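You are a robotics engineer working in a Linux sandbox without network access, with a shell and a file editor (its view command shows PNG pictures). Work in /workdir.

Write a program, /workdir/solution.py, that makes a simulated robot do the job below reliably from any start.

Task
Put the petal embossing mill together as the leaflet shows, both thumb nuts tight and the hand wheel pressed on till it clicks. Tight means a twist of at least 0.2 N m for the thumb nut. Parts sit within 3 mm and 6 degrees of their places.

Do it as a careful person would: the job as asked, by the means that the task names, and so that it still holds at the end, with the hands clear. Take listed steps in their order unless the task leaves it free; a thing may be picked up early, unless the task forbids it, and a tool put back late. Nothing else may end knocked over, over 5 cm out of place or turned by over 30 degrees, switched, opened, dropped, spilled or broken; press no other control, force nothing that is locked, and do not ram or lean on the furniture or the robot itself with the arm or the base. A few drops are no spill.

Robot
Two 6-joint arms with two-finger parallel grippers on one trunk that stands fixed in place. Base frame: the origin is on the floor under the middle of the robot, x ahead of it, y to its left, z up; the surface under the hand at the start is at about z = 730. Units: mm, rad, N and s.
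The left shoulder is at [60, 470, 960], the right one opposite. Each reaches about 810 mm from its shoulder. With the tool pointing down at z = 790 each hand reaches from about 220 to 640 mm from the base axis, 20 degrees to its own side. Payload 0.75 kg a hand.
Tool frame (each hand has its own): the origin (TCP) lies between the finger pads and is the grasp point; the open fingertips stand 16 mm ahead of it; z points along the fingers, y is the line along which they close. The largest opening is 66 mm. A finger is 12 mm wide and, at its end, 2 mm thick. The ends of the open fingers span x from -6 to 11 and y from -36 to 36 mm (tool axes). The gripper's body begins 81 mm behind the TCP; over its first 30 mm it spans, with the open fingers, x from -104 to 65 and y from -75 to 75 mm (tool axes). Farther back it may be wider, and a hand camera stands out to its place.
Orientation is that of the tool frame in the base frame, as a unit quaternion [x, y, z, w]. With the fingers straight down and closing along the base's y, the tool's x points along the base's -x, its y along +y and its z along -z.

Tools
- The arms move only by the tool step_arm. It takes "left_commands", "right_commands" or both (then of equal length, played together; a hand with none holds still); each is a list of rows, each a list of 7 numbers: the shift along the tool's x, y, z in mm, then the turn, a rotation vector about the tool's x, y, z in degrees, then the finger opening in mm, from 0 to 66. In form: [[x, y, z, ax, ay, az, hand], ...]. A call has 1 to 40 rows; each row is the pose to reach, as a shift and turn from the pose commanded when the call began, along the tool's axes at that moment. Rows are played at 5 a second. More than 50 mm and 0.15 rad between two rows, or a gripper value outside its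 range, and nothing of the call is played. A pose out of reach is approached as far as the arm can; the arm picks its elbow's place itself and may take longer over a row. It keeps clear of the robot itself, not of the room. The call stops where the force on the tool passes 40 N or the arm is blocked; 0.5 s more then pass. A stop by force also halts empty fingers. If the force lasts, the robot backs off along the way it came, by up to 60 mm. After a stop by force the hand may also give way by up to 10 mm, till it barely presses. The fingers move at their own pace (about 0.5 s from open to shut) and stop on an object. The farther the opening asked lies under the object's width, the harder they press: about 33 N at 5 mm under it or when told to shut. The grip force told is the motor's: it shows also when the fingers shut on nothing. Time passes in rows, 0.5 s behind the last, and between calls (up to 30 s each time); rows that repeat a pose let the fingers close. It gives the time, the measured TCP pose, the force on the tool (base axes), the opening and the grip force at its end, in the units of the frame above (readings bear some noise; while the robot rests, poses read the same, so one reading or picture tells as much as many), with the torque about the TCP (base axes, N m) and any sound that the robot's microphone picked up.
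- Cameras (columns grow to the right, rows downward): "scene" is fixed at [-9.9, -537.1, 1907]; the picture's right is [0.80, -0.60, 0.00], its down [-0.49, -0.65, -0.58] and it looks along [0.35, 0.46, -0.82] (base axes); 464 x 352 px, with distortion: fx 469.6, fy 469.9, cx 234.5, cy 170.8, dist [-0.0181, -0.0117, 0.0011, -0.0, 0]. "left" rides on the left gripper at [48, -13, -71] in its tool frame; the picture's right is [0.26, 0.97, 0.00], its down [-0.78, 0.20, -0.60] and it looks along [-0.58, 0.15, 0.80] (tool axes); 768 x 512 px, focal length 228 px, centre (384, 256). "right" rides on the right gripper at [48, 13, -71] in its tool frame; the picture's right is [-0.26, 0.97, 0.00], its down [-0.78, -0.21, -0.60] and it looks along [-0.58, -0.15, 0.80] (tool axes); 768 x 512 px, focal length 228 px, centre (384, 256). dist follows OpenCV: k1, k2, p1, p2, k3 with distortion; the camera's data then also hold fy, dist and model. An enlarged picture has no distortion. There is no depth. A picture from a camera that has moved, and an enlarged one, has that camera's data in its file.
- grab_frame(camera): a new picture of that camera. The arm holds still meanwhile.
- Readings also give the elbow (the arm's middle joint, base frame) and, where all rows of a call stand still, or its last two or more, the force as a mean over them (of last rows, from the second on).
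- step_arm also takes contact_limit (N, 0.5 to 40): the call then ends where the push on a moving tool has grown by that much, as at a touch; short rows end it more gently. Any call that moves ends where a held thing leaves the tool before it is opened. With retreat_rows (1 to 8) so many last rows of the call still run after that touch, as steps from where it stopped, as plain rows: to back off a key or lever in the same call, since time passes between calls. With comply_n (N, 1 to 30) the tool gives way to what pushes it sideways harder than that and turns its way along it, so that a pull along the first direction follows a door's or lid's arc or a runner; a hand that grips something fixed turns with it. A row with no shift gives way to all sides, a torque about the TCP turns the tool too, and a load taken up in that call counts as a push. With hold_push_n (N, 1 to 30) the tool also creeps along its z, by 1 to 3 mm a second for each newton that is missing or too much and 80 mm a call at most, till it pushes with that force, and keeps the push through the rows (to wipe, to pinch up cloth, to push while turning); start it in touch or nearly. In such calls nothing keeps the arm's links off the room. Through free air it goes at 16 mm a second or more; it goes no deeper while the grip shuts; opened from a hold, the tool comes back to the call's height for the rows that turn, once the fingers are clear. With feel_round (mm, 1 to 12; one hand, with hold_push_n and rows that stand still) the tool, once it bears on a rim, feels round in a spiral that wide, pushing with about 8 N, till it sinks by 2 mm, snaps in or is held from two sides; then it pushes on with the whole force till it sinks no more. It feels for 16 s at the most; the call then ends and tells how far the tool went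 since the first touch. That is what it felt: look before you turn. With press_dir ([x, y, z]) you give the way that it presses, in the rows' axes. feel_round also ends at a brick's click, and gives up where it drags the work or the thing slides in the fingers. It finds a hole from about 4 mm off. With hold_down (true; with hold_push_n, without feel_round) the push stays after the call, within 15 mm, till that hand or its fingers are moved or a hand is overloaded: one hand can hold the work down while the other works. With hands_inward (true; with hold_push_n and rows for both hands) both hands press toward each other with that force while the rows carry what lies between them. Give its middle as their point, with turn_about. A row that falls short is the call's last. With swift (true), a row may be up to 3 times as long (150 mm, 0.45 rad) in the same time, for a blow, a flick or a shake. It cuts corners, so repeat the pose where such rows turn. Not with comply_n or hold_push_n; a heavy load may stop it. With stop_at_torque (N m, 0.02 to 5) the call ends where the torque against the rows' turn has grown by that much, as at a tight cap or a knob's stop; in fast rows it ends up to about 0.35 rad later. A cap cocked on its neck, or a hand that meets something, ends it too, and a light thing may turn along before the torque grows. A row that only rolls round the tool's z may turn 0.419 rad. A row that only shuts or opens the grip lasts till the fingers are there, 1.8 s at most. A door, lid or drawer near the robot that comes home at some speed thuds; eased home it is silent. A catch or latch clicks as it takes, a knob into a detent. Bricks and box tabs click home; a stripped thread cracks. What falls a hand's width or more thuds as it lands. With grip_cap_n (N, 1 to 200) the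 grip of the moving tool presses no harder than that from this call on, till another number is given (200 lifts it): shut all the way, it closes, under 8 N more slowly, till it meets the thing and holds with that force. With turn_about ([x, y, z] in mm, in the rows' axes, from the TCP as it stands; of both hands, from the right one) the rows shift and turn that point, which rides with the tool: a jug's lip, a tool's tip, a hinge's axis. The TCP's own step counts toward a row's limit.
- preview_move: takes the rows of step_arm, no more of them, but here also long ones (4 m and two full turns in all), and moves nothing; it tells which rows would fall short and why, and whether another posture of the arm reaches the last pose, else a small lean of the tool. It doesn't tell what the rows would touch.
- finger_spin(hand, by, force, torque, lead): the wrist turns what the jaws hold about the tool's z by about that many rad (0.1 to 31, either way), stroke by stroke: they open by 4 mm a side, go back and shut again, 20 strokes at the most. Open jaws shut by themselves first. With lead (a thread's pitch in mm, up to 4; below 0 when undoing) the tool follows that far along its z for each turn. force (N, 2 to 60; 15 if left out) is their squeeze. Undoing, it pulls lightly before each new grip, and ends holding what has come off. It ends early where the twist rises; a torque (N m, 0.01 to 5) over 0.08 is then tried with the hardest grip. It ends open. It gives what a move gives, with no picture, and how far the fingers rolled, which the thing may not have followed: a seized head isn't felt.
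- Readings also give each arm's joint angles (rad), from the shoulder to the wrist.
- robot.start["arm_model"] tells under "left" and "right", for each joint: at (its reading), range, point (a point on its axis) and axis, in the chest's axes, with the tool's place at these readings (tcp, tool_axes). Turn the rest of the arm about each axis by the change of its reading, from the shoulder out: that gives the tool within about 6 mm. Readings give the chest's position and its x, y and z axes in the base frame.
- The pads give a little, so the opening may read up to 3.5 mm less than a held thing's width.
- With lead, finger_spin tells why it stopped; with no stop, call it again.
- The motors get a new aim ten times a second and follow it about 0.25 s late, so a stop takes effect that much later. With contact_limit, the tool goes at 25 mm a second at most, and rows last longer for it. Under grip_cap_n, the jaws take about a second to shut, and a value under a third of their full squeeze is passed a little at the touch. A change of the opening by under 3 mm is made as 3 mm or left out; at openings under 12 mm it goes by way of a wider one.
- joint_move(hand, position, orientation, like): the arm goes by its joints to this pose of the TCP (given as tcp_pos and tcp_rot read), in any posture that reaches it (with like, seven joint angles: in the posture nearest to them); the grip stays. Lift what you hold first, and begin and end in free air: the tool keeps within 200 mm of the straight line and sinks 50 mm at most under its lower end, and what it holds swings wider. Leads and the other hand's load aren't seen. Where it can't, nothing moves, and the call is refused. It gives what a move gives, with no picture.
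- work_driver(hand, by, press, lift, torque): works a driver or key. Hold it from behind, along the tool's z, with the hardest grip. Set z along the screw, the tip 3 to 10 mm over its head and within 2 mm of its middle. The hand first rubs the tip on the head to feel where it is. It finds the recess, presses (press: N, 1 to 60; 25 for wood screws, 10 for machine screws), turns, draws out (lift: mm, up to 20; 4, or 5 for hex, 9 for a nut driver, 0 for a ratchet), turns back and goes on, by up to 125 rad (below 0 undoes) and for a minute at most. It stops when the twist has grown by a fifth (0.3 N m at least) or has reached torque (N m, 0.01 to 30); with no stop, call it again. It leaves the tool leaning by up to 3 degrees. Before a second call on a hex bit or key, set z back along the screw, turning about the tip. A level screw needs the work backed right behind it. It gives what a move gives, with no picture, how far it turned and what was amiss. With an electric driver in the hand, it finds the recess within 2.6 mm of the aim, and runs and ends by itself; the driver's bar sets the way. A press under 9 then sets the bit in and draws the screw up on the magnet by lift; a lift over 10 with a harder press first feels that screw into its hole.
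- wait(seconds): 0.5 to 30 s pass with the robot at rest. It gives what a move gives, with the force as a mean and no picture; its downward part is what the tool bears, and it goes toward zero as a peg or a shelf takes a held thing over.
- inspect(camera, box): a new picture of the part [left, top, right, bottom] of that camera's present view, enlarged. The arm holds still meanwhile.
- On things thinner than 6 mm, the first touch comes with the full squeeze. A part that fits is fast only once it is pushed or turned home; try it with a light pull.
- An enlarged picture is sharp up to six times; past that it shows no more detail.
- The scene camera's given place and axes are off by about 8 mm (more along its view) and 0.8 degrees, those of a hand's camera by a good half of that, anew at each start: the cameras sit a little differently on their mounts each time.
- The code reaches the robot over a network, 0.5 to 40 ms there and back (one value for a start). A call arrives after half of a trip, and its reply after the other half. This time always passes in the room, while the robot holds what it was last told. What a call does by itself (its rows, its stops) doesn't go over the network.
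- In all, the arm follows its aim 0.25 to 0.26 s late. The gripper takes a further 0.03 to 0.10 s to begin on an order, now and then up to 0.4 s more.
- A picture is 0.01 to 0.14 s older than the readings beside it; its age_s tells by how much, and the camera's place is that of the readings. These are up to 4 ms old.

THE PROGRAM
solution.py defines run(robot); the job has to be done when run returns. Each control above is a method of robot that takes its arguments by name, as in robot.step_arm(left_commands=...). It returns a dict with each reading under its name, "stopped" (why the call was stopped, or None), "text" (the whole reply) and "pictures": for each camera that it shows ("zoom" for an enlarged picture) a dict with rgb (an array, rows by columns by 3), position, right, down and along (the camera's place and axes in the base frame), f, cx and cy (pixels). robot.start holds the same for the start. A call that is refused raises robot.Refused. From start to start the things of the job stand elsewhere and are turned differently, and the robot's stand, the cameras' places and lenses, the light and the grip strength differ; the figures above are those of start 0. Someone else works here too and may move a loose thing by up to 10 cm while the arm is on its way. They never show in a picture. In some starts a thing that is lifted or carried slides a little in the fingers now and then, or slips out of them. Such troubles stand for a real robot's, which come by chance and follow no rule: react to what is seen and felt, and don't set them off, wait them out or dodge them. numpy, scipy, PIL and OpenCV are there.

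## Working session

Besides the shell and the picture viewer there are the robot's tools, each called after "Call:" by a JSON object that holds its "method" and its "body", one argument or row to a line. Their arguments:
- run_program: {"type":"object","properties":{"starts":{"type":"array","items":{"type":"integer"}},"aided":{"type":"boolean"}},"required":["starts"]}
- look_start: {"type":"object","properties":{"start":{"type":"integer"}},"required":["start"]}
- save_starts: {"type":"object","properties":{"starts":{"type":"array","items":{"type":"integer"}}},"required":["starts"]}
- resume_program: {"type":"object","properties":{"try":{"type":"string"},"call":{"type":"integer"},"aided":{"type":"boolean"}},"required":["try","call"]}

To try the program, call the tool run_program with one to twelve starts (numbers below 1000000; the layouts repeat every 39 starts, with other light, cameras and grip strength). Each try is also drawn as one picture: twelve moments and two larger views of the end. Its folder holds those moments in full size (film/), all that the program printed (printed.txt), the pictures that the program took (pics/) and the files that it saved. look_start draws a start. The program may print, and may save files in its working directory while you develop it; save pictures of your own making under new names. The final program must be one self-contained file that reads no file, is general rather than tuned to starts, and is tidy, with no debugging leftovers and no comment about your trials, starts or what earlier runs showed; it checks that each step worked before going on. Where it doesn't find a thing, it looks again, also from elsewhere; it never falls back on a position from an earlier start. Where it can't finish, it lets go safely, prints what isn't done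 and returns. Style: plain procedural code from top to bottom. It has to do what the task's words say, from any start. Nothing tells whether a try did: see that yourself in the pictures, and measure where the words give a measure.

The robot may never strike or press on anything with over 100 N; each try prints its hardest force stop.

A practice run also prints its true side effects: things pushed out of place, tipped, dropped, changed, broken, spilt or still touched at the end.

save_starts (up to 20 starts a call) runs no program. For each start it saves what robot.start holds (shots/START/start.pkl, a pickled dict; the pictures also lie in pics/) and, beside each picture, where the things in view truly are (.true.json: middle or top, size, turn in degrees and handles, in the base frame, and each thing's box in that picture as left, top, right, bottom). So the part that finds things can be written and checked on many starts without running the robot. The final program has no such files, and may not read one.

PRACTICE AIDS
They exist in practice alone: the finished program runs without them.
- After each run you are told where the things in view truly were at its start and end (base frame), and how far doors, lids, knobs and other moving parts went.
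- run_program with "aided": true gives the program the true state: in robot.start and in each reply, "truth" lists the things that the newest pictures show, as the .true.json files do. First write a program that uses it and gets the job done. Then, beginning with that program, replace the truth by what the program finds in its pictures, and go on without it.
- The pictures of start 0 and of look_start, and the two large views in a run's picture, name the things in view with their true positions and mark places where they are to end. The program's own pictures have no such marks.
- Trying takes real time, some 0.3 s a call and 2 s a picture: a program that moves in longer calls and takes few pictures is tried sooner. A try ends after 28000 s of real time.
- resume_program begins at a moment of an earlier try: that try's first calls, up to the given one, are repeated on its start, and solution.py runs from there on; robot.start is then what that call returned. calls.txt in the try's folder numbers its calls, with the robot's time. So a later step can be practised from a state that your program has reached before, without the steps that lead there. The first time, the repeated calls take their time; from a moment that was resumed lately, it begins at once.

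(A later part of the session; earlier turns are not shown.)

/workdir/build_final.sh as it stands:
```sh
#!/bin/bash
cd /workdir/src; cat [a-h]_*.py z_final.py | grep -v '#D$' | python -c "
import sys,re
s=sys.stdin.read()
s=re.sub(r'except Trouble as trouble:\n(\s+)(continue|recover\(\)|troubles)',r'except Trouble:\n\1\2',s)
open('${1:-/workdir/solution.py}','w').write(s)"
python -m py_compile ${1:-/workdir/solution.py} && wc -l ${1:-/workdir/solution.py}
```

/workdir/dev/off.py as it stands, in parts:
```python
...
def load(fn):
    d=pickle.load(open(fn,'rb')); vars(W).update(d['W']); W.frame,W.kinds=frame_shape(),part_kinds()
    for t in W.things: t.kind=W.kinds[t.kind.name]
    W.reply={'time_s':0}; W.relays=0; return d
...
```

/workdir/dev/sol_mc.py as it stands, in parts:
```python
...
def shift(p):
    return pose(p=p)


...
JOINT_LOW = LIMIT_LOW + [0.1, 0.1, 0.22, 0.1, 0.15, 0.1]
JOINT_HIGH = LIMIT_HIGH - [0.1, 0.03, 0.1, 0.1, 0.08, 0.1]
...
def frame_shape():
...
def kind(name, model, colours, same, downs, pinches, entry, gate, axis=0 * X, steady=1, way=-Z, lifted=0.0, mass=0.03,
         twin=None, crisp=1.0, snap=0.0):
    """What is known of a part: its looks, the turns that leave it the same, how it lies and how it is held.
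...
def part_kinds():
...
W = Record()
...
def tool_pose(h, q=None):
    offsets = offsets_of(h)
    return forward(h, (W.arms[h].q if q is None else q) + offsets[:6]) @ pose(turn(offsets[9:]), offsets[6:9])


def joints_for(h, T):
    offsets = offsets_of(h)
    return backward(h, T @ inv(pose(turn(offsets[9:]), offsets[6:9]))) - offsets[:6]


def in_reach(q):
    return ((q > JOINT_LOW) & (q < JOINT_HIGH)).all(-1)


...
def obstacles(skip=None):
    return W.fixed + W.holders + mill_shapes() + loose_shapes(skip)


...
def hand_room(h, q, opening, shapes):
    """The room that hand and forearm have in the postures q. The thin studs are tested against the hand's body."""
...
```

```bash
cd /workdir; cat src/f_plan.py; grep -n "def bridge_shape" -A16 src/b_models.py; cat /tmp/a262.py
```

```text
# ---------------------------------------------------------------- choosing grasps

HANDS = list(SIDE)
BACK_OFF, RELAY_COST, SHOULDER_LOAD = 50.0, 3.0, 12.6


def subset(found, i):
    return Record(**{key: value[i] for key, value in vars(found).items()})


def options(kind, sites, rise, grasps=None, hands=HANDS, same=None):
    """All ways in which an arm can hold the part at one of the sites, back off from it and move it by rise."""
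    G, widths, costs = (kind.grasps, kind.widths, kind.costs) if grasps is None else grasps
    local = (kind.same if same is None else same)[:, None] @ G
    site, same, grasp = np.nonzero((np.einsum('ni,sgi->nsg', sites[:, 2, :3], local[..., :3, 2]) < -0.25) & np.isfinite(costs))
    up = np.einsum('ni,nij->nj', sites[site, 2], local[same, grasp])
    floor = np.minimum(carry(sites, kind.model.skin)[..., 2].min(1), W.board[2, 3])[site]
    body = (up[:, :3] @ np.vstack(BODY).T).min(1) - 7
    tips = (np.c_[up[:, 0], -np.abs(up[:, 1]), up[:, 2]] @ finger_slice(15.5, -40).T).min(1)
    tips -= np.abs(up[:, 1]) * (widths[grasp] / 2 + 5)
    i = np.flatnonzero(up[:, 3] + np.minimum(body, tips) > floor + 0.5)
    site, same, grasp = site[i], same[i], grasp[i]
    T, columns = sites[site] @ local[same, grasp], []
    for h in hands:
        q = joints_for(h, T)
        i = np.flatnonzero(in_reach(q))
        cost = strain(q[i]) + 0.6 * np.arccos(np.clip(-T[i, 2, 2], -1, 1)) ** 2 + costs[grasp[i]] / 2
        load = weight_torques(h, q[i], kind.mass)[:, 1]
        cost += np.where(load < SHOULDER_LOAD, 0.8 * np.maximum(load - SHOULDER_LOAD + 1.5, 0) ** 2, np.inf)
        for U in (T[i] @ shift(-BACK_OFF * Z), shift(rise) @ T[i]):
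            there = joints_for(h, U)
            cost += np.where(np.abs(there - q[i]).max(1) < 0.8, 0.3 * strain(there), np.inf)
        i, cost = i[np.isfinite(cost)], cost[np.isfinite(cost)]
        columns.append((np.full(len(i), HANDS.index(h)), site[i], same[i], grasp[i], widths[grasp[i]], T[i], cost))
    return Record(**dict(zip(('hand', 'site', 'same', 'grasp', 'width', 'T', 'cost'), map(np.concatenate, zip(*columns)))))


def crowding(found, rise, play, shapes, tightest=0.5):
    """The cost of how near the hand comes to things in each option, its fingers opened by play."""
    room, leaflet = np.full((2, len(found.cost)), 25.0)
    moves = [(0, 0, play), (0, 0.4, 0), (0.35, 0, play), (0, 1, 0), (1, 0, play)]
    for hand, width in set(zip(found.hand, found.width)):
        for back, part, wider in moves:
            i = np.flatnonzero((found.hand == hand) & (found.width == width) & (room > tightest))
            for i in np.array_split(i, len(i) // 300 + 1) if len(i) else []:
                h, opening = HANDS[hand], min(width + wider, WIDE_OPEN)
                q = joints_for(h, shift(part * rise) @ found.T[i] @ shift(-back * BACK_OFF * Z))
                room[i] = np.minimum(room[i], hand_room(h, q, opening, shapes))
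                if back == part == 0:
                    leaflet[i] = hand_room(h, q, opening, W.leaflet)
    cost = 2 * np.maximum(1 - room / 7, 0) ** 2 + 2 * np.maximum(-room, 0) + 0.15 * np.maximum(8 - leaflet, 0)
    return np.where(room > tightest, cost, np.inf)


def cheapest(found, onward, rise, play, shapes, most=900, tightest=0.5):
    """The option with the least cost, counting what follows it and how near it comes to things. None if there is none."""
    total, best = found.cost + onward, None
    order = np.argsort(total)[:min(most, np.isfinite(total).sum())]
    for i in np.split(order, np.cumsum(45 * 1.15 ** np.arange(40)).astype(int)):
        if not len(i) or (best and best.cost < total[i[0]] + 0.15):
            break
        checked = total[i] + crowding(subset(found, i), rise, play, shapes, tightest)
        if checked.min() < (best.cost if best else np.inf):
            best = subset(found, i[np.argmin(checked)])
            best.cost, best.h = checked.min(), HANDS[best.hand]
    return best


def least(index, values, size):
    result = np.full(size, np.inf)
    np.minimum.at(result, index, values)
    return result


def seat_options(kind, seat, grasps=None, hands=HANDS, tightest=0.5):
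    """The ways to hold the part in its seat that leave room for the hand."""
    rise = -kind.way * (kind.entry + 20)
    found = options(kind, (frame_pose() @ seat)[None], frame_pose()[:3, :3] @ rise, grasps, hands)
    found.cost += crowding(found, frame_pose()[:3, :3] @ rise, 7, W.fixed + mill_shapes(), tightest)
    return subset(found, np.isfinite(found.cost))


def hanging(arm):
    """The pose of a held part under an upright hand, when part or fingers touch the plane z = 0."""
    T = pose(pointing(0.0)) @ arm.grip
    low = min(carry(T, arm.held.kind.model.corners)[:, 2].min(), -FINGER[0][:, 2].max())
    return shift(-middle_of(arm.held.kind.model, T) * [1, 1, 0] - low * Z) @ T


def later_mill(kind, back):
    """The frame, then the parts that go in before the last of this kind: in their seats, or back where they enter."""
    step = max(k for k, (name, _) in enumerate(SEATS) if name == kind.name)
    F, earlier = frame_pose(), [(W.kinds[name], place) for name, place in SEATS[:step]]
    return [(W.frame, F)] + [(k.model, F @ shift(place - back * (k.entry + 20) * k.way)) for k, place in earlier]


def free_sites(thing):
    """Poses in which a part can be laid down at a dozen or two places on the board, and the cost of each.

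    At worst it is put back where it was, or let go just as it hangs in the fingers. Each time that a part is laid down
    on its way to a seat makes the next time dearer, so that an awkward grasp is not put off for ever.
    """
    kind, shapes = thing.kind, W.holders + later_mill(thing.kind, 0) + later_mill(thing.kind, 1)[1:] + loose_shapes(thing)
    grid = carry(W.board, [[x, y, 0] for x in (-135, -105, -70, -20, 40, 110) for y in np.linspace(-360, 360, 19)])
    rests = np.array(list(kind.rests[:kind.steady]) + [hanging(arm) for arm in W.arms.values() if arm.held is thing])
    dislike = np.r_[0, np.full(kind.steady - 1, 0.7), 25]
    sites = shift(grid)[:, None] @ (turns_about(Z, 12)[:, None] @ rests).reshape(-1, 4, 4)
    outline = carry(sites.reshape(-1, 4, 4), kind.model.skin[::len(kind.model.skin) // 60 + 1])
    room = clearance(outline, 0, shapes, 75.0).reshape(len(grid), -1)
    liking, chosen = room.max(1) - 0.12 * np.linalg.norm(grid[:, :2] - [380, 0], axis=1) - 1000 * (room.max(1) < 18), []
    while len(chosen) < 12 + 10 * (W.relays > 2) and liking.max() > -500:
        chosen.append(np.argmax(liking))
        apart = np.linalg.norm(grid - grid[chosen[-1]], axis=1)
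        liking -= 30 * (apart < 110) + 1000 * (apart < 35)
    spot, way = np.nonzero(room[chosen] >= 18)
    costs = dislike[way % len(rests)] + 0.03 * np.maximum(40 - room[chosen][spot, way], 0)
    return np.concatenate([sites[chosen][spot, way], thing.T[None]]), np.r_[costs, 11] + RELAY_COST * (1 + W.relays)


def with_relays(thing, value):
    """Extend the cost of each hand's grasps by ways that lay the part down and take it anew.

    Also gives the places for that, each with the cost from there on.
    """
    sites, extra = free_sites(thing)
    found = options(thing.kind, sites, 30 * Z)
    for _ in range(2):
        onward, taken = extra + least(found.site, found.cost + value[found.hand, found.grasp], len(sites)), value
        value = np.minimum(value, least((found.hand, found.grasp), found.cost + onward[found.site], value.shape))
    return value, Record(sites=sites, onward=onward, extra=extra, value=taken)


def best_pick(thing, T, value):
    found = options(thing.kind, T[None], 30 * Z)
    return cheapest(found, value[found.hand, found.grasp], 30 * Z, 12, obstacles(thing))


def seat_value(kind, seat):
    """The cost of seating a part for each hand's grasps. Awkwardness weighs more here, since the fit is tight.

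    Once the part has been laid down often, the costs are shuffled a little, so that other grasps get their turn.
    """
    found = seat_options(kind, seat)
    shuffle = np.random.default_rng(W.relays).uniform(0, 2 * (W.relays > 4), (2, len(kind.grasps)))
    return least((found.hand, found.grasp), found.cost + 0.08 * found.cost ** 2, shuffle.shape) + shuffle


def rough_pick(thing):
    """A grasp that comes askew or off centre, so that the closing fingers drag the part into a proper one, or None."""
    kind, dice = thing.kind, np.random.default_rng(len(W.things))
    pads = (thing.T @ kind.same[:, None] @ kind.grasps @ shift(PAD)).reshape(-1, 4, 4)
    proper = dice.choice(np.flatnonzero((np.abs(pads[:, 2, 1]) < 0.75) & (pads[:, 2, 2] < -0.1)), 150000)
    yaw, lean, across, along = dice.uniform(-1, 1, (4, len(proper))) ** [[1], [3], [3], [1]] * [[45 * DEG], [30 * DEG], [13], [6]]
    final = kind.widths[proper % len(kind.widths)]
    held = pads[proper] @ shift(np.c_[along, 0 * along, 0.4 * final * np.abs(lean)])
    R = turn(np.outer(yaw, Z)) @ held[:, :3, :3] @ turn(np.outer(lean, X))
    T = pose(R, held[:, :3, 3] + across[:, None] * R[..., 1]) @ shift(-PAD)
    widths = np.full(len(T), np.inf)
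    for i in np.array_split(np.flatnonzero(np.any([in_reach(joints_for(h, T)) for h in HANDS], 0)), 100):
        x, y, z = np.moveaxis(carry(inv(T[i]) @ thing.T, kind.model.skin), -1, 0)
        span = (np.abs(y) * ((z < 15) & (np.abs(x - 3) < 12 - 0.3 * z) & (np.abs(y) < 42))).max(1)
        widths[i] = 4 * np.ceil(np.maximum(span, final[i] / 2 + np.abs(across[i])) / 2)
    i = np.flatnonzero(widths < WIDE_OPEN - 4)
    costs = (0.1 * np.abs(yaw) + 0.15 * np.abs(lean)) / DEG + 0.3 * np.abs(across) + 0.3 * np.abs(along)
    found = options(kind, thing.T[None], 30 * Z, (inv(thing.T) @ T[i], widths[i], costs[i]), same=np.eye(4)[None])
    choice = cheapest(found, 0, 30 * Z, 12, obstacles(thing), 40000, -10)
    if choice:
        k = i[choice.grasp]
        choice.rough, choice.final, choice.grip = True, final[k], shift(PAD) @ inv(held[k]) @ thing.T
    return choice


def plan_pick(thing, value):
    """The proper grasp that leads on with the least trouble, value being the cost from each grasp on. None if there is none."""
    choice = best_pick(thing, thing.T, value)
    log('direct', thing.kind.name, choice and (choice.h, choice.cost), 'seat', value.min(1)) #D
    if choice is None or choice.cost > value.min() + RELAY_COST + 1.5:
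        choice = best_pick(thing, thing.T, with_relays(thing, value)[0])
    if choice:
        choice.rough, choice.final = False, choice.width
    return choice


def late_pick(thing, T, others):
    """The best proper grasp on a part at T once its turn has come. None if it is hemmed in then, or in the way before."""
    if clearance(carry(T[None], thing.kind.model.skin), 0, later_mill(thing.kind, 0)[1:] + later_mill(thing.kind, 1)[1:])[0] < 18:
        return None
    return cheapest(options(thing.kind, T[None], 30 * Z), 0, 30 * Z, 12, W.fixed + W.holders + later_mill(thing.kind, 0) + others)


def blades(plate, height):
    """Poses in which the plate stands on its end at the origin, to push a thing of some height along y. Also their costs."""
    grid = np.meshgrid(np.arange(-30, 31, 7.5) * DEG, [0, np.pi], [0, -12, 12], np.array([0, -18, 18]) * DEG)
    lean, face, aside, skew = [g.ravel() for g in grid]
    T = spin(np.outer(lean + np.pi / 2, X)) @ spin(np.outer(face, Y))
    _, y, z = np.moveaxis(carry(T, plate.skin), -1, 0)
    front = np.where(z < z.min(1)[:, None] + height, y, -np.inf).max(1)
    costs = 3 * lean ** 2 + 0.04 * np.abs(aside) + 3 * np.abs(skew)
    return spin(np.outer(skew, Z)) @ shift(np.c_[aside, -front, -z.min(1)]) @ T, costs


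def shoves(thing, plate):
    """Ways to shove a part into the open with the plate: its poses behind the part, the cost of each, and the shift."""
    skin, shapes, ways = carry(thing.T, thing.kind.model.skin), obstacles(thing) + W.leaflet, []
    foot = np.r_[skin[:, :2].mean(0), floor_under(skin.mean(0)) + 7]
    poses, costs = blades(plate, np.ptp(skin[:, 2]))
    for heading in turns_about(Z, 18):
        way, room, ends = heading[:3, 1], 25.0, []
        sites = shift(foot + (((skin - foot) @ way).min() - 9) * way) @ heading @ poses
        for length in range(0, 170, 14):
            room = np.minimum(room, clearance(carry(shift(length * way) @ sites, plate.skin), 0, shapes))
            if room.max() < 4 or clearance((skin + max(length, 8) * way + 6 * Z)[None], 0, shapes)[0] < 2:
                break
            then = length > 40 and late_pick(thing, shift(length * way) @ thing.T, loose_shapes(thing))
            if then:
                ends.append(Record(sites=sites[room >= 4], costs=costs[room >= 4] + then.cost + length / 80,
                                   offset=(length + 9) * way))
        ways += sorted(ends, key=lambda end: end.costs.min())[:1]
    return ways


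def shove_options(kind, way, grasps, hands=HANDS):
    """The ways to hold the plate through a shove that leave room for the hand."""
    found = options(kind, way.sites, way.offset, grasps, hands)
    found.cost += way.costs[found.site] + crowding(found, way.offset, 0, obstacles(), 4)
    return subset(found, np.isfinite(found.cost))


def shove_value(kind, ways):
    """The cost of the best shove for each hand's grasps on the plate, of those that can be had from above."""
    value = np.full((2, len(kind.grasps)), np.inf)
    for way in ways:
        found = shove_options(kind, way, (kind.grasps, kind.widths, np.where(kind.grasps[:, 2, 2] < -0.65, kind.costs, np.inf)))
        value = np.minimum(value, least((found.hand, found.grasp), found.cost, value.shape))
    return value


def present_grasp(h):
    arm = W.arms[h]
    return inv(arm.grip)[None], np.array([arm.width]), np.zeros(1)


def plan_relay(h, value):
    """Where to lay the held part down so that a better grasp is to be had. Without a value, anywhere."""
    thing = W.arms[h].held
    value = np.zeros((2, len(thing.kind.grasps))) if value is None else value
    relays, best = with_relays(thing, value)[1], None
    found = options(thing.kind, shift(3 * Z) @ relays.sites, 30 * Z, present_grasp(h), [h])
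    for _ in range(10):
        choice = cheapest(found, relays.onward[found.site], 30 * Z, 9, obstacles(thing))
        if choice is None or (best and best.cost < choice.cost + 0.3):
            break
        then = best_pick(thing, relays.sites[choice.site], relays.value)
        choice.cost += relays.extra[choice.site] + (then.cost if then else 50) - relays.onward[choice.site]
        relays.onward[choice.site] = np.inf
        best = choice if best is None or choice.cost < best.cost else best
    if best is None:
        raise Trouble(f'there is no place to lay the {thing.kind.name} down')
    log('relay plan', best.cost, relays.sites[best.site][:3, 3], 'up', relays.sites[best.site][2, :3]) #D
    return best


def plan_strokes(kind, seat):
    """The easiest wide stroke round a stud: the hand, its pose on the nut at the start, and the angle."""
    found, n = seat_options(kind, seat), len(kind.same)
    lean = np.arccos(np.clip(-found.T[:, 2, 2], -1, 1))
    cost = least((found.hand, found.grasp, found.same), found.cost + lean, (2, len(kind.grasps), n))
    steps = np.arange(3, n // 2 + 1)
    total = np.array([np.max([np.roll(cost, k, 2) for k in range(s + 1)], 0) + 9 / s for s in steps])
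    for i in np.argsort(total, axis=None)[:np.isfinite(total).sum()]:
        s, hand, grasp, same = np.unravel_index(i, total.shape)
        hold, angle = frame_pose() @ seat @ kind.same[same] @ kind.grasps[grasp], -2 * np.pi * steps[s] / n
        centre = (frame_pose() @ seat)[:3, 3]
        q = joints_for(HANDS[hand], arc(hold, centre, angle))
        if np.abs(np.diff(q, axis=0)).max() < 0.25:
            log('strokes', HANDS[hand], total.ravel()[i], 'angle', angle / DEG, 'tool z', hold[:3, 2], 'x', hold[:3, 0], 'q', q[0], q[len(q) // 2], q[-1]) #D
            return HANDS[hand], shift(-centre) @ hold, angle
    raise Trouble('there is no room to turn the thumb nut')
127:def bridge_shape():
128-    return shape([box(-28, 28, -76, 76, 0, 8)],
129-                 [(ring(4, z, 24, s * STUD_X, s * CHEEK_Y), n) for s in (1, -1) for z, n in ((8, Z), (0, -Z))], step=2)
130-
131-
132-# ---------------------------------------------------------------- the gripper, in tool axes
133-
134-PAD = np.array([3.5, 0, 9.0])
135-FINGER = [np.array([[-0.7, 0, 14.1], [9.3, 0, 14.4], [-0.7, 1.6, 14.1], [9.3, 1.6, 14.4],
136-                    [-20, 5.4, -40], [19.9, 5.4, -40], [-20, 25.8, -40], [19.9, 25.8, -40]]),
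137-          box(-21, 31, 5.4, 27, -81, -40)]
138-BODY = [box(-22, 32, -75, 75, -112, -81), box(36, 67, -30, 30, -92, -62), box(-108, -58, -24, 24, -135, -94),
139-        box(-60, 36, -30, 30, -200, -108)]
140-
141-
142-def finger_shape(opening, pieces=1):
143-    return shape([(P + [0, opening / 2 - 0.1, 0]) * [1, s, 1] for s in (1, -1) for P in FINGER[:pieces]], step=1.2)
import sys
sys.argv=['x','0']
exec(open('/workdir/dev/t_all.py').read().split("files={}")[0])
kinds=part_kinds()
vars(W).update(pickle.load(open('/workdir/runs/044_start262/state_0.pkl','rb'))['W']); W.frame,W.kinds,W.relays,W.lost_at=frame_shape(),kinds,0,None
for t in W.things: t.made_way_for=None; t.kind=kinds[t.kind.name]
feed=[t for t in W.things if t.kind.name=='feed table'][0]; feed.T[:2,3]=349.7,-1.9
blk=min([t for t in W.things if t.kind.name=='pressure block'],key=lambda t:t.T[1,3]); plate=[t for t in W.things if t.kind.name=='bridge plate'][0]
ways=shoves(blk,plate.kind.model); value=shove_value(plate.kind,ways); print('ways',[(w.offset,len(w.sites)) for w in ways],np.sort(value.ravel())[:12])
h="left"; g=np.argmin(value[0]); arm=W.arms[h]; arm.held,arm.width,arm.opening,arm.fingers=plate,56,56,0; g0=inv(plate.kind.grasps[g]); arm.q=np.array([0.42,0.75,1.55,0.52,1.33,0.7]); print(value.min(1))
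for trial in range(4):
    arm.grip=nudge(g0,np.r_[rng.normal(0,0.6,3),rng.normal(0,0.4*DEG,3)],PAD) if trial else g0
    out=[]
    for way in ways:
        f=shove_options(plate.kind,way,present_grasp(h),[h])
        for i in np.argsort(f.cost)[:2]:
            q=joints_for(h,shift(35*Z)@f.T[i]); t0=time.time()
            rooms=[free_room(h,q[None],56,s)[0].round(1) for s in (obstacles(),W.leaflet,W.unseen)]
            up=joints_for(h,shift(np.outer(np.arange(35,200,20),Z))@f.T[i])
            try: p=route(h,q); r='ok min %.1f'%free_room(h,p,56,obstacles()+W.leaflet).min()
            except Trouble: r='NOWAY'
            out.append(f'{way.offset} {f.cost[i]:.1f} {np.array(rooms)} {r} up {free_room(h,up,56,obstacles()+W.leaflet)} reach {in_reach(up)*1}')
    print(trial,*out,sep='\n   ',flush=True)
```

View /tmp/m.jpg

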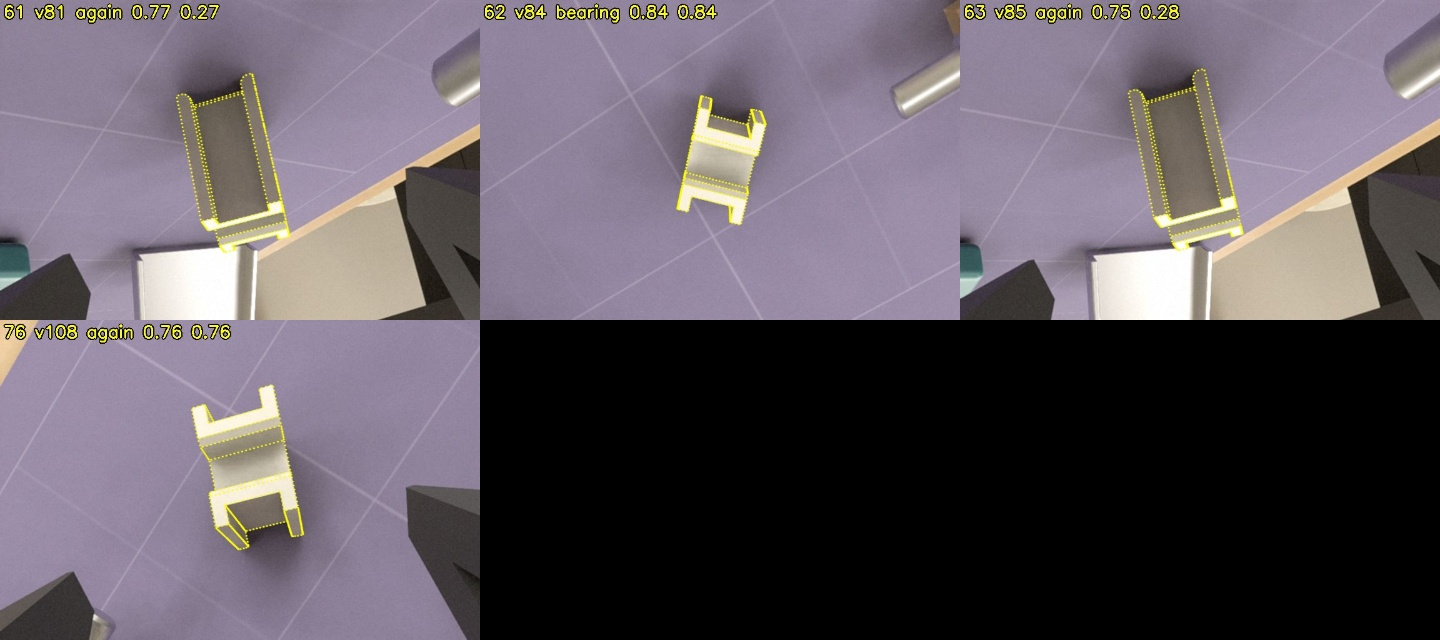

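```bash
cd /workdir; ls runs/044_start262 | head -20; grep -n "TROUBLE\|hemmed\|shove\|rough \|relay plan\|pick plan\|stopped\|tight route" runs/044_start262/log.txt | cut -c1-210 | head -50; grep -n "def shape" -A32 src/b_models.py | head -60
```

```text
calls.txt
drives.pkl
film
film.png
log.txt
pics
printed.txt
show_000.jpg
show_001.jpg
show_002.jpg
show_003.jpg
show_004.jpg
show_005.jpg
show_006.jpg
show_007.jpg
show_008.jpg
show_009.jpg
show_010.jpg
show_011.jpg
show_012.jpg
56:[ 166.6   231] hemmed in feed table [531.16 -86.26 738.02]
58:[ 166.6   232] pick plan right 3.57 rough False width 58.00 tool z [ 0.39 -0.   -0.92] x [-0.92  0.04 -0.39] q [ 0.78  0.92  1.07 -0.35  0.91  1.01]
74:[ 189.7   260] relay plan 6.33 [349.71  -1.94 739.06] up [-0.  0.  1.]
81:[ 204.2   284] hemmed in pressure block [600.4   13.92 739.4 ]
83:[ 204.2   286] rough 31.29
87:[ 215.2   304] pick plan left 17.18 rough False width 56 tool z [-0.01 -0.61 -0.79] x [-0.   -0.79  0.61] q [-0.07  0.91  1.27  0.71  1.18  1.15]
106:[ 237.5   337] relay plan 25.27 [350.96 198.05 739.06] up [-0.  0.  1.]
115:[ 254.0   364] pick plan left 17.99 rough False width 56 tool z [-0.53 -0.31 -0.79] x [-0.69 -0.39  0.61] q [0.42 0.81 1.54 0.52 1.3  0.68]
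130:[ 263.4   382] relay plan 28.42 [350.96 198.05 739.06] up [-0.  0.  1.]
138:[ 277.4   405] pick plan left 18.06 rough False width 56 tool z [-0.53 -0.31 -0.79] x [-0.69 -0.4   0.61] q [0.42 0.8  1.55 0.52 1.29 0.68]
154:[ 288.8   422] shove 8.70 [  0. 163.   0.] tool z [ 0.25 -0.75 -0.61] plate [ 0.  0. -1.] q [ 0.57  1.12  0.64  0.78  0.8  -1.07]
155:[ 288.8   424] TROUBLE the left arm has no free way
157:[ 291.6   430] relay plan 9.83 [466.2  237.34 739.06] up [-0.  0.  1.]
165:[ 312.2   462] pick plan left 0.48 rough False width 33.20 tool z [-0.09 -0.24 -0.97] x [ 0.02 -0.97  0.24] q [0.12 0.44 2.08 0.37 0.75 1.42]
219:[ 355.1   538] pick plan left 9.97 rough False width 28.20 tool z [ 0.  0. -1.] x [0.65 0.76 0.  ] q [ 0.52  0.28  2.45 -0.01  0.43 -1.74]
241:[ 384.4   573] relay plan 15.08 [367.41 326.12 748.61] up [-0. -1.  0.]
253:[ 405.5   618] pick plan left 8.15 rough False width 28.20 tool z [-0.5   0.3  -0.81] x [-0.7   0.41  0.59] q [ 0.47  0.8   1.48 -0.07  1.51 -0.01]
259:[ 411.0   628] TROUBLE the bearing block is not where it was
261:[ 411.0   629] pick plan left 9.87 rough False width 19.10 tool z [ 0.26 -0.03 -0.97] x [-0.96  0.13 -0.26] q [ 0.54  0.35  2.3  -0.46  0.3   0.86]
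279:[ 427.4   653] relay plan 11.84 [334.95 278.05 753.16] up [-1.  0.  0.]
287:[ 440.8   675] pick plan left 1.90 rough False width 19.10 tool z [-0.6  0.  -0.8] x [-0.8  0.   0.6] q [0.44 0.77 1.6  0.23 1.41 0.34]
348:[ 477.2   738] pick plan right 4.37 rough False width 19.10 tool z [ 0.66 -0.25 -0.71] x [-0.66  0.26 -0.71] q [ 1.14  0.6   2.09 -1.2   0.87  2.54]
413:[ 522.2   835] pick plan right 4.89 rough False width 33.20 tool z [ 0.09 -0.   -1.  ] x [-0.01 -1.   -0.  ] q [ 0.69  0.52  1.85 -0.08  0.71 -0.8 ]
428:[ 540.4   861] relay plan 8.72 [349.21 -81.94 755.39] up [-0.09  0.    1.  ]
435:[ 556.0   889] pick plan left 2.26 rough False width 33.20 tool z [ 0.47 -0.19 -0.86] x [-0.73  0.47 -0.5 ] q [ 1.22  0.99  1.05 -0.56  0.85  1.03]
493:[ 602.8   968] pick plan left 1.82 rough False width 19.10 tool z [ 0.24  0.11 -0.97] x [0.88 0.4  0.26] q [ 0.27  0.95  1.08 -0.22  0.94 -2.31]
548:[ 633.5  1022] rough None
552:[ 637.8  1035] pick plan left 20.45 rough False width 56 tool z [ 0.01  0.   -1.  ] x [-0.87 -0.5  -0.01] q [ 0.52  0.71  1.56 -0.03  0.91  1.08]
573:[ 670.0  1075] relay plan 22.95 [349.71  -1.94 739.06] up [-0.  0.  1.]
580:[ 682.8  1102] stopped stopped (left hand): the held thing left the tool; the commanded pose is now the measured one [-4.   8.4  7.1] [-0.18  0.13 -0.01] [ 1.04  0.96  1.01 -0.02  1.22  0.54]
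581:[ 683.6  1103] TROUBLE the left arm was stopped: stopped (left hand): the held thing left the tool; the commanded pose is now the measured one
584:[ 686.8  1114] rough 36.67
588:[ 695.5  1128] pick plan right 35.99 rough True width 44.00 tool z [ 0.45  0.54 -0.71] x [-0.46 -0.54 -0.71] q [ 0.71  1.18  0.8   0.32  0.41 -0.39]
593:[ 706.4  1145] stopped stopped in row 5 (right hand): the force on the tool passed its limit at 40 N (the readings are from after the stop); the commanded pose is now the measured one [11.1  9.2 -5.1] [ 0.0
594:[ 707.2  1146] TROUBLE the right arm was stopped: stopped in row 5 (right hand): the force on the tool passed its limit at 40 N (the readings are from after the stop); the commanded pose is now the measured
597:[ 709.8  1151] rough None
601:[ 719.7  1164] TROUBLE there is no way to take the pressure block
606:[ 723.1  1172] rough 31.60
610:[ 727.2  1178] pick plan right 31.60 rough True width 40.00 tool z [ 0.47  0.64 -0.61] x [-0.36 -0.49 -0.79] q [ 0.68  1.18  0.87  0.82  0.29 -0.94]
624:[ 750.7  1226] stopped stopped (right hand): the force on the tool passed its limit at 40 N (the readings are from after the stop); the commanded pose is now the measured one [ 1.  -0.1  1.1] [ 0.24 -0.15  
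625:[ 755.5  1236] TROUBLE the right arm was stopped: stopped (right hand): the force on the tool passed its limit at 40 N (the readings are from after the stop); the commanded pose is now the measured one
627:[ 755.5  1238] rough 32.69
631:[ 768.2  1253] pick plan right 34.91 rough True width 36.00 tool z [ 0.47  0.64 -0.61] x [-0.36 -0.49 -0.79] q [ 0.68  1.18  0.85  0.78  0.3  -0.91]
632:[ 780.3  1268] stopped stopped in row 18 (right hand): the force on the tool passed its limit at 40 N (the readings are from after the stop); the commanded pose is now the measured one [ 3.6  2.4 -2.7] [-0.
633:[ 781.0  1270] TROUBLE the right arm was stopped: stopped in row 18 (right hand): the force on the tool passed its limit at 40 N (the readings are from after the stop); the commanded pose is now the measure
636:[ 783.2  1275] rough 34.91
640:[ 793.1  1288] TROUBLE there is no way to take the pressure block
646:[ 796.3  1295] rough None
650:[ 799.8  1301] TROUBLE there is no way to take the pressure block
657:[ 805.1  1316] rough None
40:def shape(pieces, holes=(), step=1.5):
41-    """A solid with samples along its edges. Shallow edges count only where they form the outline."""
42-    model, rows = solid(pieces), []
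43-    for P in pieces:
44-        hull = ConvexHull(P)
45-        for i, neighbours in enumerate(hull.neighbors):
46-            for corner, j in enumerate(neighbours):
47-                n1, n2 = hull.equations[i, :3], hull.equations[j, :3]
48-                a, b = P[np.delete(hull.simplices[i], corner)]
49-                length = np.linalg.norm(b - a)
50-                if j > i and n1 @ n2 < 0.9999 and length > 0.3:
51-                    n = max(1, round(length / step))
52-                    rest = np.r_[(b - a) / length, n1, n2, n1 @ n2 > np.cos(20 * DEG), length / n]
53-                    rows.append(np.c_[a + np.outer((np.arange(n) + 0.5) / n, b - a), np.tile(rest, (n, 1))])
54-    E = np.vstack(rows)
55-    u, v = E[:, 6:9], np.cross(E[:, 3:6], E[:, 6:9])
56-    inside = sum(distance(model, E[:, :3] + 0.12 * (np.cos(a) * u + np.sin(a) * v)) < 0
57-                 for a in (np.arange(24) + 0.5) * np.pi / 12)
58-    E = E[(inside < 23) & ((inside != 12) | (E[:, 12] > 0))]
59-    for rim, normal in holes:
60-        chord = rim - np.roll(rim, 1, 0)
61-        rest = np.tile(np.r_[normal, normal, 0], (len(rim), 1))
62-        E = np.vstack([E, np.c_[rim - chord / 2, unit(chord), rest, np.linalg.norm(chord, axis=1)]])
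63-    model.at, model.tangent, model.n1, model.n2 = E[:, :3], E[:, 3:6], E[:, 6:9], E[:, 9:12]
64-    model.shallow, model.length = E[:, 12] > 0, E[:, 13]
65-    model.skin = model.at[np.unique(np.round(model.at / 6), axis=0, return_index=True)[1]]
66-    return model
67-
68-
69-CHEEK_Y, STUD_X = 62.1, 19.0
70-BASE_TOP, CHEEK_TOP, BRIDGE_TOP, THREAD_TOP, STUD_TOP = 15.7, 116.1, 124.1, 130.0, 135.0
71-
72-
```

```bash
cd /workdir; sed -n '74,80p;150,164p;548,583p' runs/044_start262/log.txt | cut -c1-170; grep -n "gone\|found" runs/044_start262/log.txt | cut -c1-150 | head -30; grep -n "def feed_shape\|def table_shape" -A10 src/b_models.py
```

```text
[ 189.7   260] relay plan 6.33 [349.71  -1.94 739.06] up [-0.  0.  1.]
[ 194.4   268]   show 24 v40 grip 0.78
[ 194.4   268]  grip 0.78 True [-0.06 -0.09  0.13] [ 0.37 -0.22  0.12] opening 57.40
[ 198.0   273]    arrive [-0.23 -0.28  0.23] [ 0.02 -0.   -0.07]
[ 198.8   275]    advance [-0.   -0.   -4.67] miss [0.38 0.14 0.87] [ 0.22 -0.12 -0.1 ] force [2.  2.8 5.1]
[ 199.5   276]    advance [-0.   -0.   -4.67] miss [ 0.58  0.07 -0.39] [ 0.15 -0.14 -0.08] force [1.2 2.2 6.4]
[ 200.3   278]    advance [-0.   -0.   -4.67] miss [ 0.1  -1.09 -5.12] [-0.21  0.04 -0.04] force [-2.7 -2.7 12. ]
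[ 288.8   422]   show 36 v54 grip 0.96
[ 288.8   422]  grip 0.96 True [-0.43  0.03 -0.02] [ 0.05 -0.01 -0.33] opening 55.40
[ 288.8   422]   off pinch 1.29
[ 288.8   422]   too deep left 0.03 -0.37
[ 288.8   422] shove 8.70 [  0. 163.   0.] tool z [ 0.25 -0.75 -0.61] plate [ 0.  0. -1.] q [ 0.57  1.12  0.64  0.78  0.8  -1.07]
[ 288.8   424] TROUBLE the left arm has no free way
[ 291.6   427] ===== 0 rubber roller
[ 291.6   430] relay plan 9.83 [466.2  237.34 739.06] up [-0.  0.  1.]
[ 302.2   447]   show 37 v56 grip 0.92
[ 302.2   447]  grip 0.92 True [-0.32 -0.02  0.07] [-0.08  0.04 -0.08] opening 55.30
[ 305.8   452]    arrive [ 0.44 -0.64  1.16] [-0.33  0.09  0.18]
[ 306.6   453]    advance [-0.   -0.   -4.67] miss [-0.17 -0.15  1.25] [-0.35  0.09  0.08] force [-6.4  8.9  5.7]
[ 307.3   454]    advance [-0.   -0.   -4.67] miss [-0.72  0.48 -0.49] [-0.17  0.41  0.05] force [-9.1  9.2  7.4]
[ 308.1   456]    advance [-0.   -0.   -4.67] miss [-1.6   1.02 -5.13] [-0.27  0.55  0.29] force [-10.3  10.8  14.7]
[ 312.2   462] direct rubber roller ('left', np.float64(0.4842413983075648)) seat [0.27  inf]
[ 633.5  1022] rough None
[ 637.8  1029]   show 122 v130 again 0.85 0.85
[ 637.8  1029]    settle [502, 222] [np.float64(0.83), np.float64(0.54)]
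[ 637.8  1035] direct bridge plate None seat [ inf 7.47]
[ 637.8  1035] pick plan left 20.45 rough False width 56 tool z [ 0.01  0.   -1.  ] x [-0.87 -0.5  -0.01] q [ 0.52  0.71  1.56 -0.03  0.91  1.08]
[ 655.8  1052]   show 123 v131 again 0.98 0.98
[ 655.8  1052]    settle [569] [np.float64(0.98)]
[ 655.8  1052]  seen again [-1.71 -0.97  0.81] [-0.06  0.59  0.09]
[ 657.5  1055]   show 124 v132 again 0.98 0.98
[ 657.5  1055]    settle [1007] [np.float64(0.98)]
[ 657.5  1055]  seen again [-0.08 -0.01 -0.13] [ 0.08  0.08 -0.  ]
[ 659.2  1057]    arrive [0.35 0.1  0.77] [ 0.25 -0.02 -0.04]
[ 660.0  1058]    advance [-0.01  0.03 -6.  ] miss [ 0.63 -1.11  0.83] [ 0.11 -0.26 -0.15] force [ 1.2 -1.   5.3]
[ 660.8  1059]    advance [-0.01  0.03 -6.  ] miss [ 0.67 -1.4   1.72] [ 0.02 -0.26 -0.07] force [-1.   0.7  6.4]
[ 662.4  1061]    arrive [ 0.16 -0.55  0.31] [-0.05 -0.1  -0.02]
[ 663.2  1062]    advance [-0.01  0.03 -6.  ] miss [ 1.58 -1.98  1.83] [-0.33 -0.61 -0.1 ] force [-4.4  2.   4.8]
[ 663.9  1063]    advance [-0.01  0.03 -6.  ] miss [ 1.94 -2.29  1.25] [-0.41 -0.75 -0.11] force [-8.6  5.   7.3]
[ 665.6  1065]    arrive [ 0.26  0.08 -0.44] [ 0.06  0.12 -0.05]
[ 666.3  1066]    advance [-0.01  0.03 -6.  ] miss [ 2.36 -1.39  1.65] [-0.29 -0.53 -0.1 ] force [-5.3  1.3  5. ]
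[ 667.1  1067]    advance [-0.01  0.03 -6.  ] miss [ 2.48 -1.88  1.35] [-0.36 -0.65 -0.02] force [-10.5   5.7   7.6]
[ 668.2  1070]  gripped 55.40 of 56 33.00
[ 670.0  1074]   show 125 v133 grip 0.95
[ 670.0  1074]  grip 0.95 True [-0.7   0.13  0.37] [-0.19 -0.09 -0.11] opening 55.40
[ 670.0  1074]   off pinch 2.01
[ 670.0  1074]   too deep left -0.37 -0.22
[ 670.0  1075] relay plan 22.95 [349.71  -1.94 739.06] up [-0.  0.  1.]
[ 675.4  1084]   show 126 v135 grip 0.95
[ 675.4  1084]  grip 0.95 True [ 0.05 -0.02  0.02] [-0.14 -0.02 -0.03] opening 55.40
[ 677.5  1088] SHORT [ -6.16   6.67 -27.08] 7 time_s: 677.5 | left_tcp_pos: [357.2, -2.0, 796.1] | left_tcp_rot: [0.247, 0.969, 0.007, 0.01] | left_ft_force: [-3.6, 6.1, 
[ 679.0  1092]    arrive [-11.43  10.13 -31.29] [ 3.11  1.94 -0.34]
[ 680.5  1096]    arrive [ -7.51   8.56 -28.14] [2.47 1.92 0.27]
[ 682.1  1100]    arrive [  1.82   8.74 -17.73] [1.62 0.94 0.24]
[ 682.8  1102] stopped stopped (left hand): the held thing left the tool; the commanded pose is now the measured one [-4.   8.4  7.1] [-0.18  0.13 -0.01] [ 1.04  0.96  1.
[ 683.6  1103] TROUBLE the left arm was stopped: stopped (left hand): the held thing left the tool; the commanded pose is now the measured one
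[ 684.6  1106] back out [-15.   -25.98   0.  ] [351.1  315.74 270.71 251.82 295.4  243.44 228.15 224.65 196.67 258.93 370.58 473.24 338.1  284.09 279.71 320.52 251.37 214
[ 686.8  1112] direct pressure block None seat [1.7  1.77]
19:[  56.9    84] found rubber roller [397.4  365.23 758.53] up [-0.09  0.02  1.  ] yaw -0.17
24:[  56.9    90] found bearing block [295.23 346.02 739.48] up [ 0. -1. -0.] yaw 139.22
27:[  64.3    98] found thumb nut [593.16 214.3  750.47] up [-0.    0.01  1.  ] yaw -135.00
30:[  64.3   100] found pressure block [600.34  13.98 747.4 ] up [0.01 0.01 1.  ] yaw -85.18
33:[  77.5   115] found brass roller [ 394.49 -212.97  764.63] up [-0.09 -0.    1.  ] yaw 179.64
36:[  77.5   118] found thumb nut [ 501.19 -177.82  748.86] up [-0.01 -0.    1.  ] yaw 180.00
40:[  87.3   130] found bridge plate [577.21 346.33 754.74] up [0. 0. 1.] yaw 179.63
44:[  94.7   141] found bearing block [ 342.48 -203.41  754.29] up [-0.   -0.01  1.  ] yaw 158.73
48:[ 101.0   154] found pressure block [641.29 346.54 747.32] up [0. 0. 1.] yaw 24.51
51:[ 114.7   169] found hand wheel [ 554.28 -259.56  775.3 ] up [-0.07  0.05  1.  ] yaw -0.27
54:[ 164.8   228] found feed table [531.09 -86.53 760.02] up [0.   0.01 1.  ] yaw -2.38
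257:[ 411.0   628] found bearing block [373.11 308.01 753.02] up [-1.    0.01  0.  ] yaw 58.77
604:[ 723.1  1170] found pressure block [597.07  16.25 746.57] up [ 0. -0.  1.] yaw 94.98
644:[ 796.3  1294] found pressure block [599.91  17.09 746.39] up [-0. -0.  1.] yaw -88.61
655:[ 805.1  1314] found pressure block [599.88  17.06 746.47] up [-0. -0.  1.] yaw -88.57
667:[ 814.6  1337] found pressure block [599.98  17.21 746.39] up [-0.  0.  1.] yaw -88.61
679:[ 824.3  1358] found pressure block [599.84  17.1  746.36] up [0. 0. 1.] yaw 91.39
721:[ 889.9  1522] found pressure block [600.74  17.56 746.53] up [-0. -0.  1.] yaw -90.43
122:def feed_shape():
123-    return shape([box(-25, 25, -29, 29, 30.7, 34.9), box(-4.15, 4.15, -10, 10, 0, 30.7)]
124-                 + [box(-25, 25, s * 26.75, s * 29, 34.9, 44) for s in (1, -1)])
125-
126-
127-def bridge_shape():
128-    return shape([box(-28, 28, -76, 76, 0, 8)],
129-                 [(ring(4, z, 24, s * STUD_X, s * CHEEK_Y), n) for s in (1, -1) for z, n in ((8, Z), (0, -Z))], step=2)
130-
131-
132-# ---------------------------------------------------------------- the gripper, in tool axes
```

```bash
cd /workdir; cat > /tmp/a262b.py <<'EOF'
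import sys
sys.argv=['x','0']
exec(open('/workdir/dev/t_all.py').read().split("files={}")[0])
kinds=part_kinds()
vars(W).update(pickle.load(open('/workdir/runs/044_start262/state_0.pkl','rb'))['W']); W.frame,W.kinds,W.relays,W.lost_at=frame_shape(),kinds,0,None
for t in W.things: t.made_way_for=None; t.kind=kinds[t.kind.name]
feed=[t for t in W.things if t.kind.name=='feed table'][0]; feed.T[:2,3]=349.7,-1.9
plate=[t for t in W.things if t.kind.name=='bridge plate'][0]
print([ (h,a.held and a.held.kind.name,a.q) for h,a in W.arms.items()])
h='left'; arm=W.arms[h]
q=np.array([0.57,1.12,0.64,0.78,0.8,-1.07]); T=tool_pose(h,q); print(T.round(2))
for up in (0,10,20,35,60,100,140): 
    p=joints_for(h,shift(up*Z)@T); print(up,p.round(2),in_reach(p), hand_room(h,p[None],56,obstacles(plate)), hand_room(h,p[None],56,W.leaflet), hand_room(h,p[None],56,W.unseen))
print(JOINT_LOW,JOINT_HIGH)
EOF
./build_final.sh /workdir/dev/sol_mc.py; time python3 /tmp/a262b.py; grep -n "def backward" -A22 src/a_geom.py
```

```text
2162 /workdir/dev/sol_mc.py
[('left', None, array([ 0.1, -0.4,  2.1, -0. ,  1.2,  0.1])), ('right', None, array([ 0.9,  0.7,  1.2, -0.6,  1. , -2.3]))]
[[ -0.2   0.9   0.2 607.2]
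 [  0.6   0.3  -0.8   0.4]
 [ -0.8   0.   -0.6 858.6]
 [  0.    0.    0.    1. ]]
0 [ 0.6  1.1  0.6  0.8  0.8 -1.1] True [6.1] [25.] [25.]
10 [ 0.6  1.1  0.6  0.8  0.8 -1.1] True [12.5] [25.] [25.]
20 [ 0.6  1.1  0.6  0.8  0.8 -1. ] True [18.9] [25.] [25.]
35 [ 0.6  1.1  0.6  0.7  0.9 -1. ] True [25.] [25.] [25.]
60 [ 0.6  1.1  0.6  0.7  0.9 -0.9] True [25.] [25.] [25.]
100 [ 0.6  1.1  0.4  0.6  1.  -0.8] False [25.] [25.] [25.]
140 [ 0.6  1.1  0.2  0.6  1.1 -0.7] False [25.] [25.] [25.]
[-2.9 -1.7  0.5 -2.9  0.2 -2.9] [2.9 1.2 3.  2.9 2.1 2.9]
134:def backward(h, T):
135-    """Joint angles for tool poses; out of reach, the elbow comes out straight."""
136-    s = SIDE[h]
137-    w = T[..., :3, 3] - HAND * T[..., :3, 2] - shoulder(h)
138-    bend = np.arccos(np.clip(((w * w).sum(-1) - UPPER ** 2 - FORE ** 2) / (2 * UPPER * FORE), -1, 1))
139-    azimuth = np.arctan2(w[..., 1], w[..., 0])
140-    lean = np.arctan2(np.hypot(w[..., 0], w[..., 1]), w[..., 2]) - np.arctan2(FORE * np.sin(bend), UPPER + FORE * np.cos(bend))
141-    M = turn(np.multiply.outer(-lean - bend, Y)) @ turn(np.multiply.outer(-azimuth, Z)) @ T[..., :3, :3]
142-    return np.stack([-s * azimuth, lean - KINK, bend + KINK, -s * np.arctan2(M[..., 1, 2], M[..., 0, 2]),
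143-                     np.arccos(np.clip(M[..., 2, 2], -1, 1)), -s * np.arctan2(M[..., 2, 1], -M[..., 2, 0])], -1)
144-
145-
146-def weight_torques(h, q, load=0.0):
147-    """Torques (N m) that the arm's weight and a load (kg) put on the joints."""
148-    axes, elbow, wrist, T = links(h, q)
149-    base = shoulder(h) + 0 * elbow
150-    pivots = np.stack([base, base, elbow, elbow, wrist, wrist], -2)
151-    masses = [(0.8, (base + elbow) / 2, 2), (0.9, (elbow + wrist) / 2, 3),
152-              (1.0, wrist + 80 * T[..., :3, 2], 6), (load, T[..., :3, 3], 6)]
153-    return sum(-0.00981 * m * np.cross(axes, at[..., None, :] - pivots)[..., 2] * (np.arange(6) < n) for m, at, n in masses)
real	0m2.021s
user	0m3.366s
sys	0m0.429s
```

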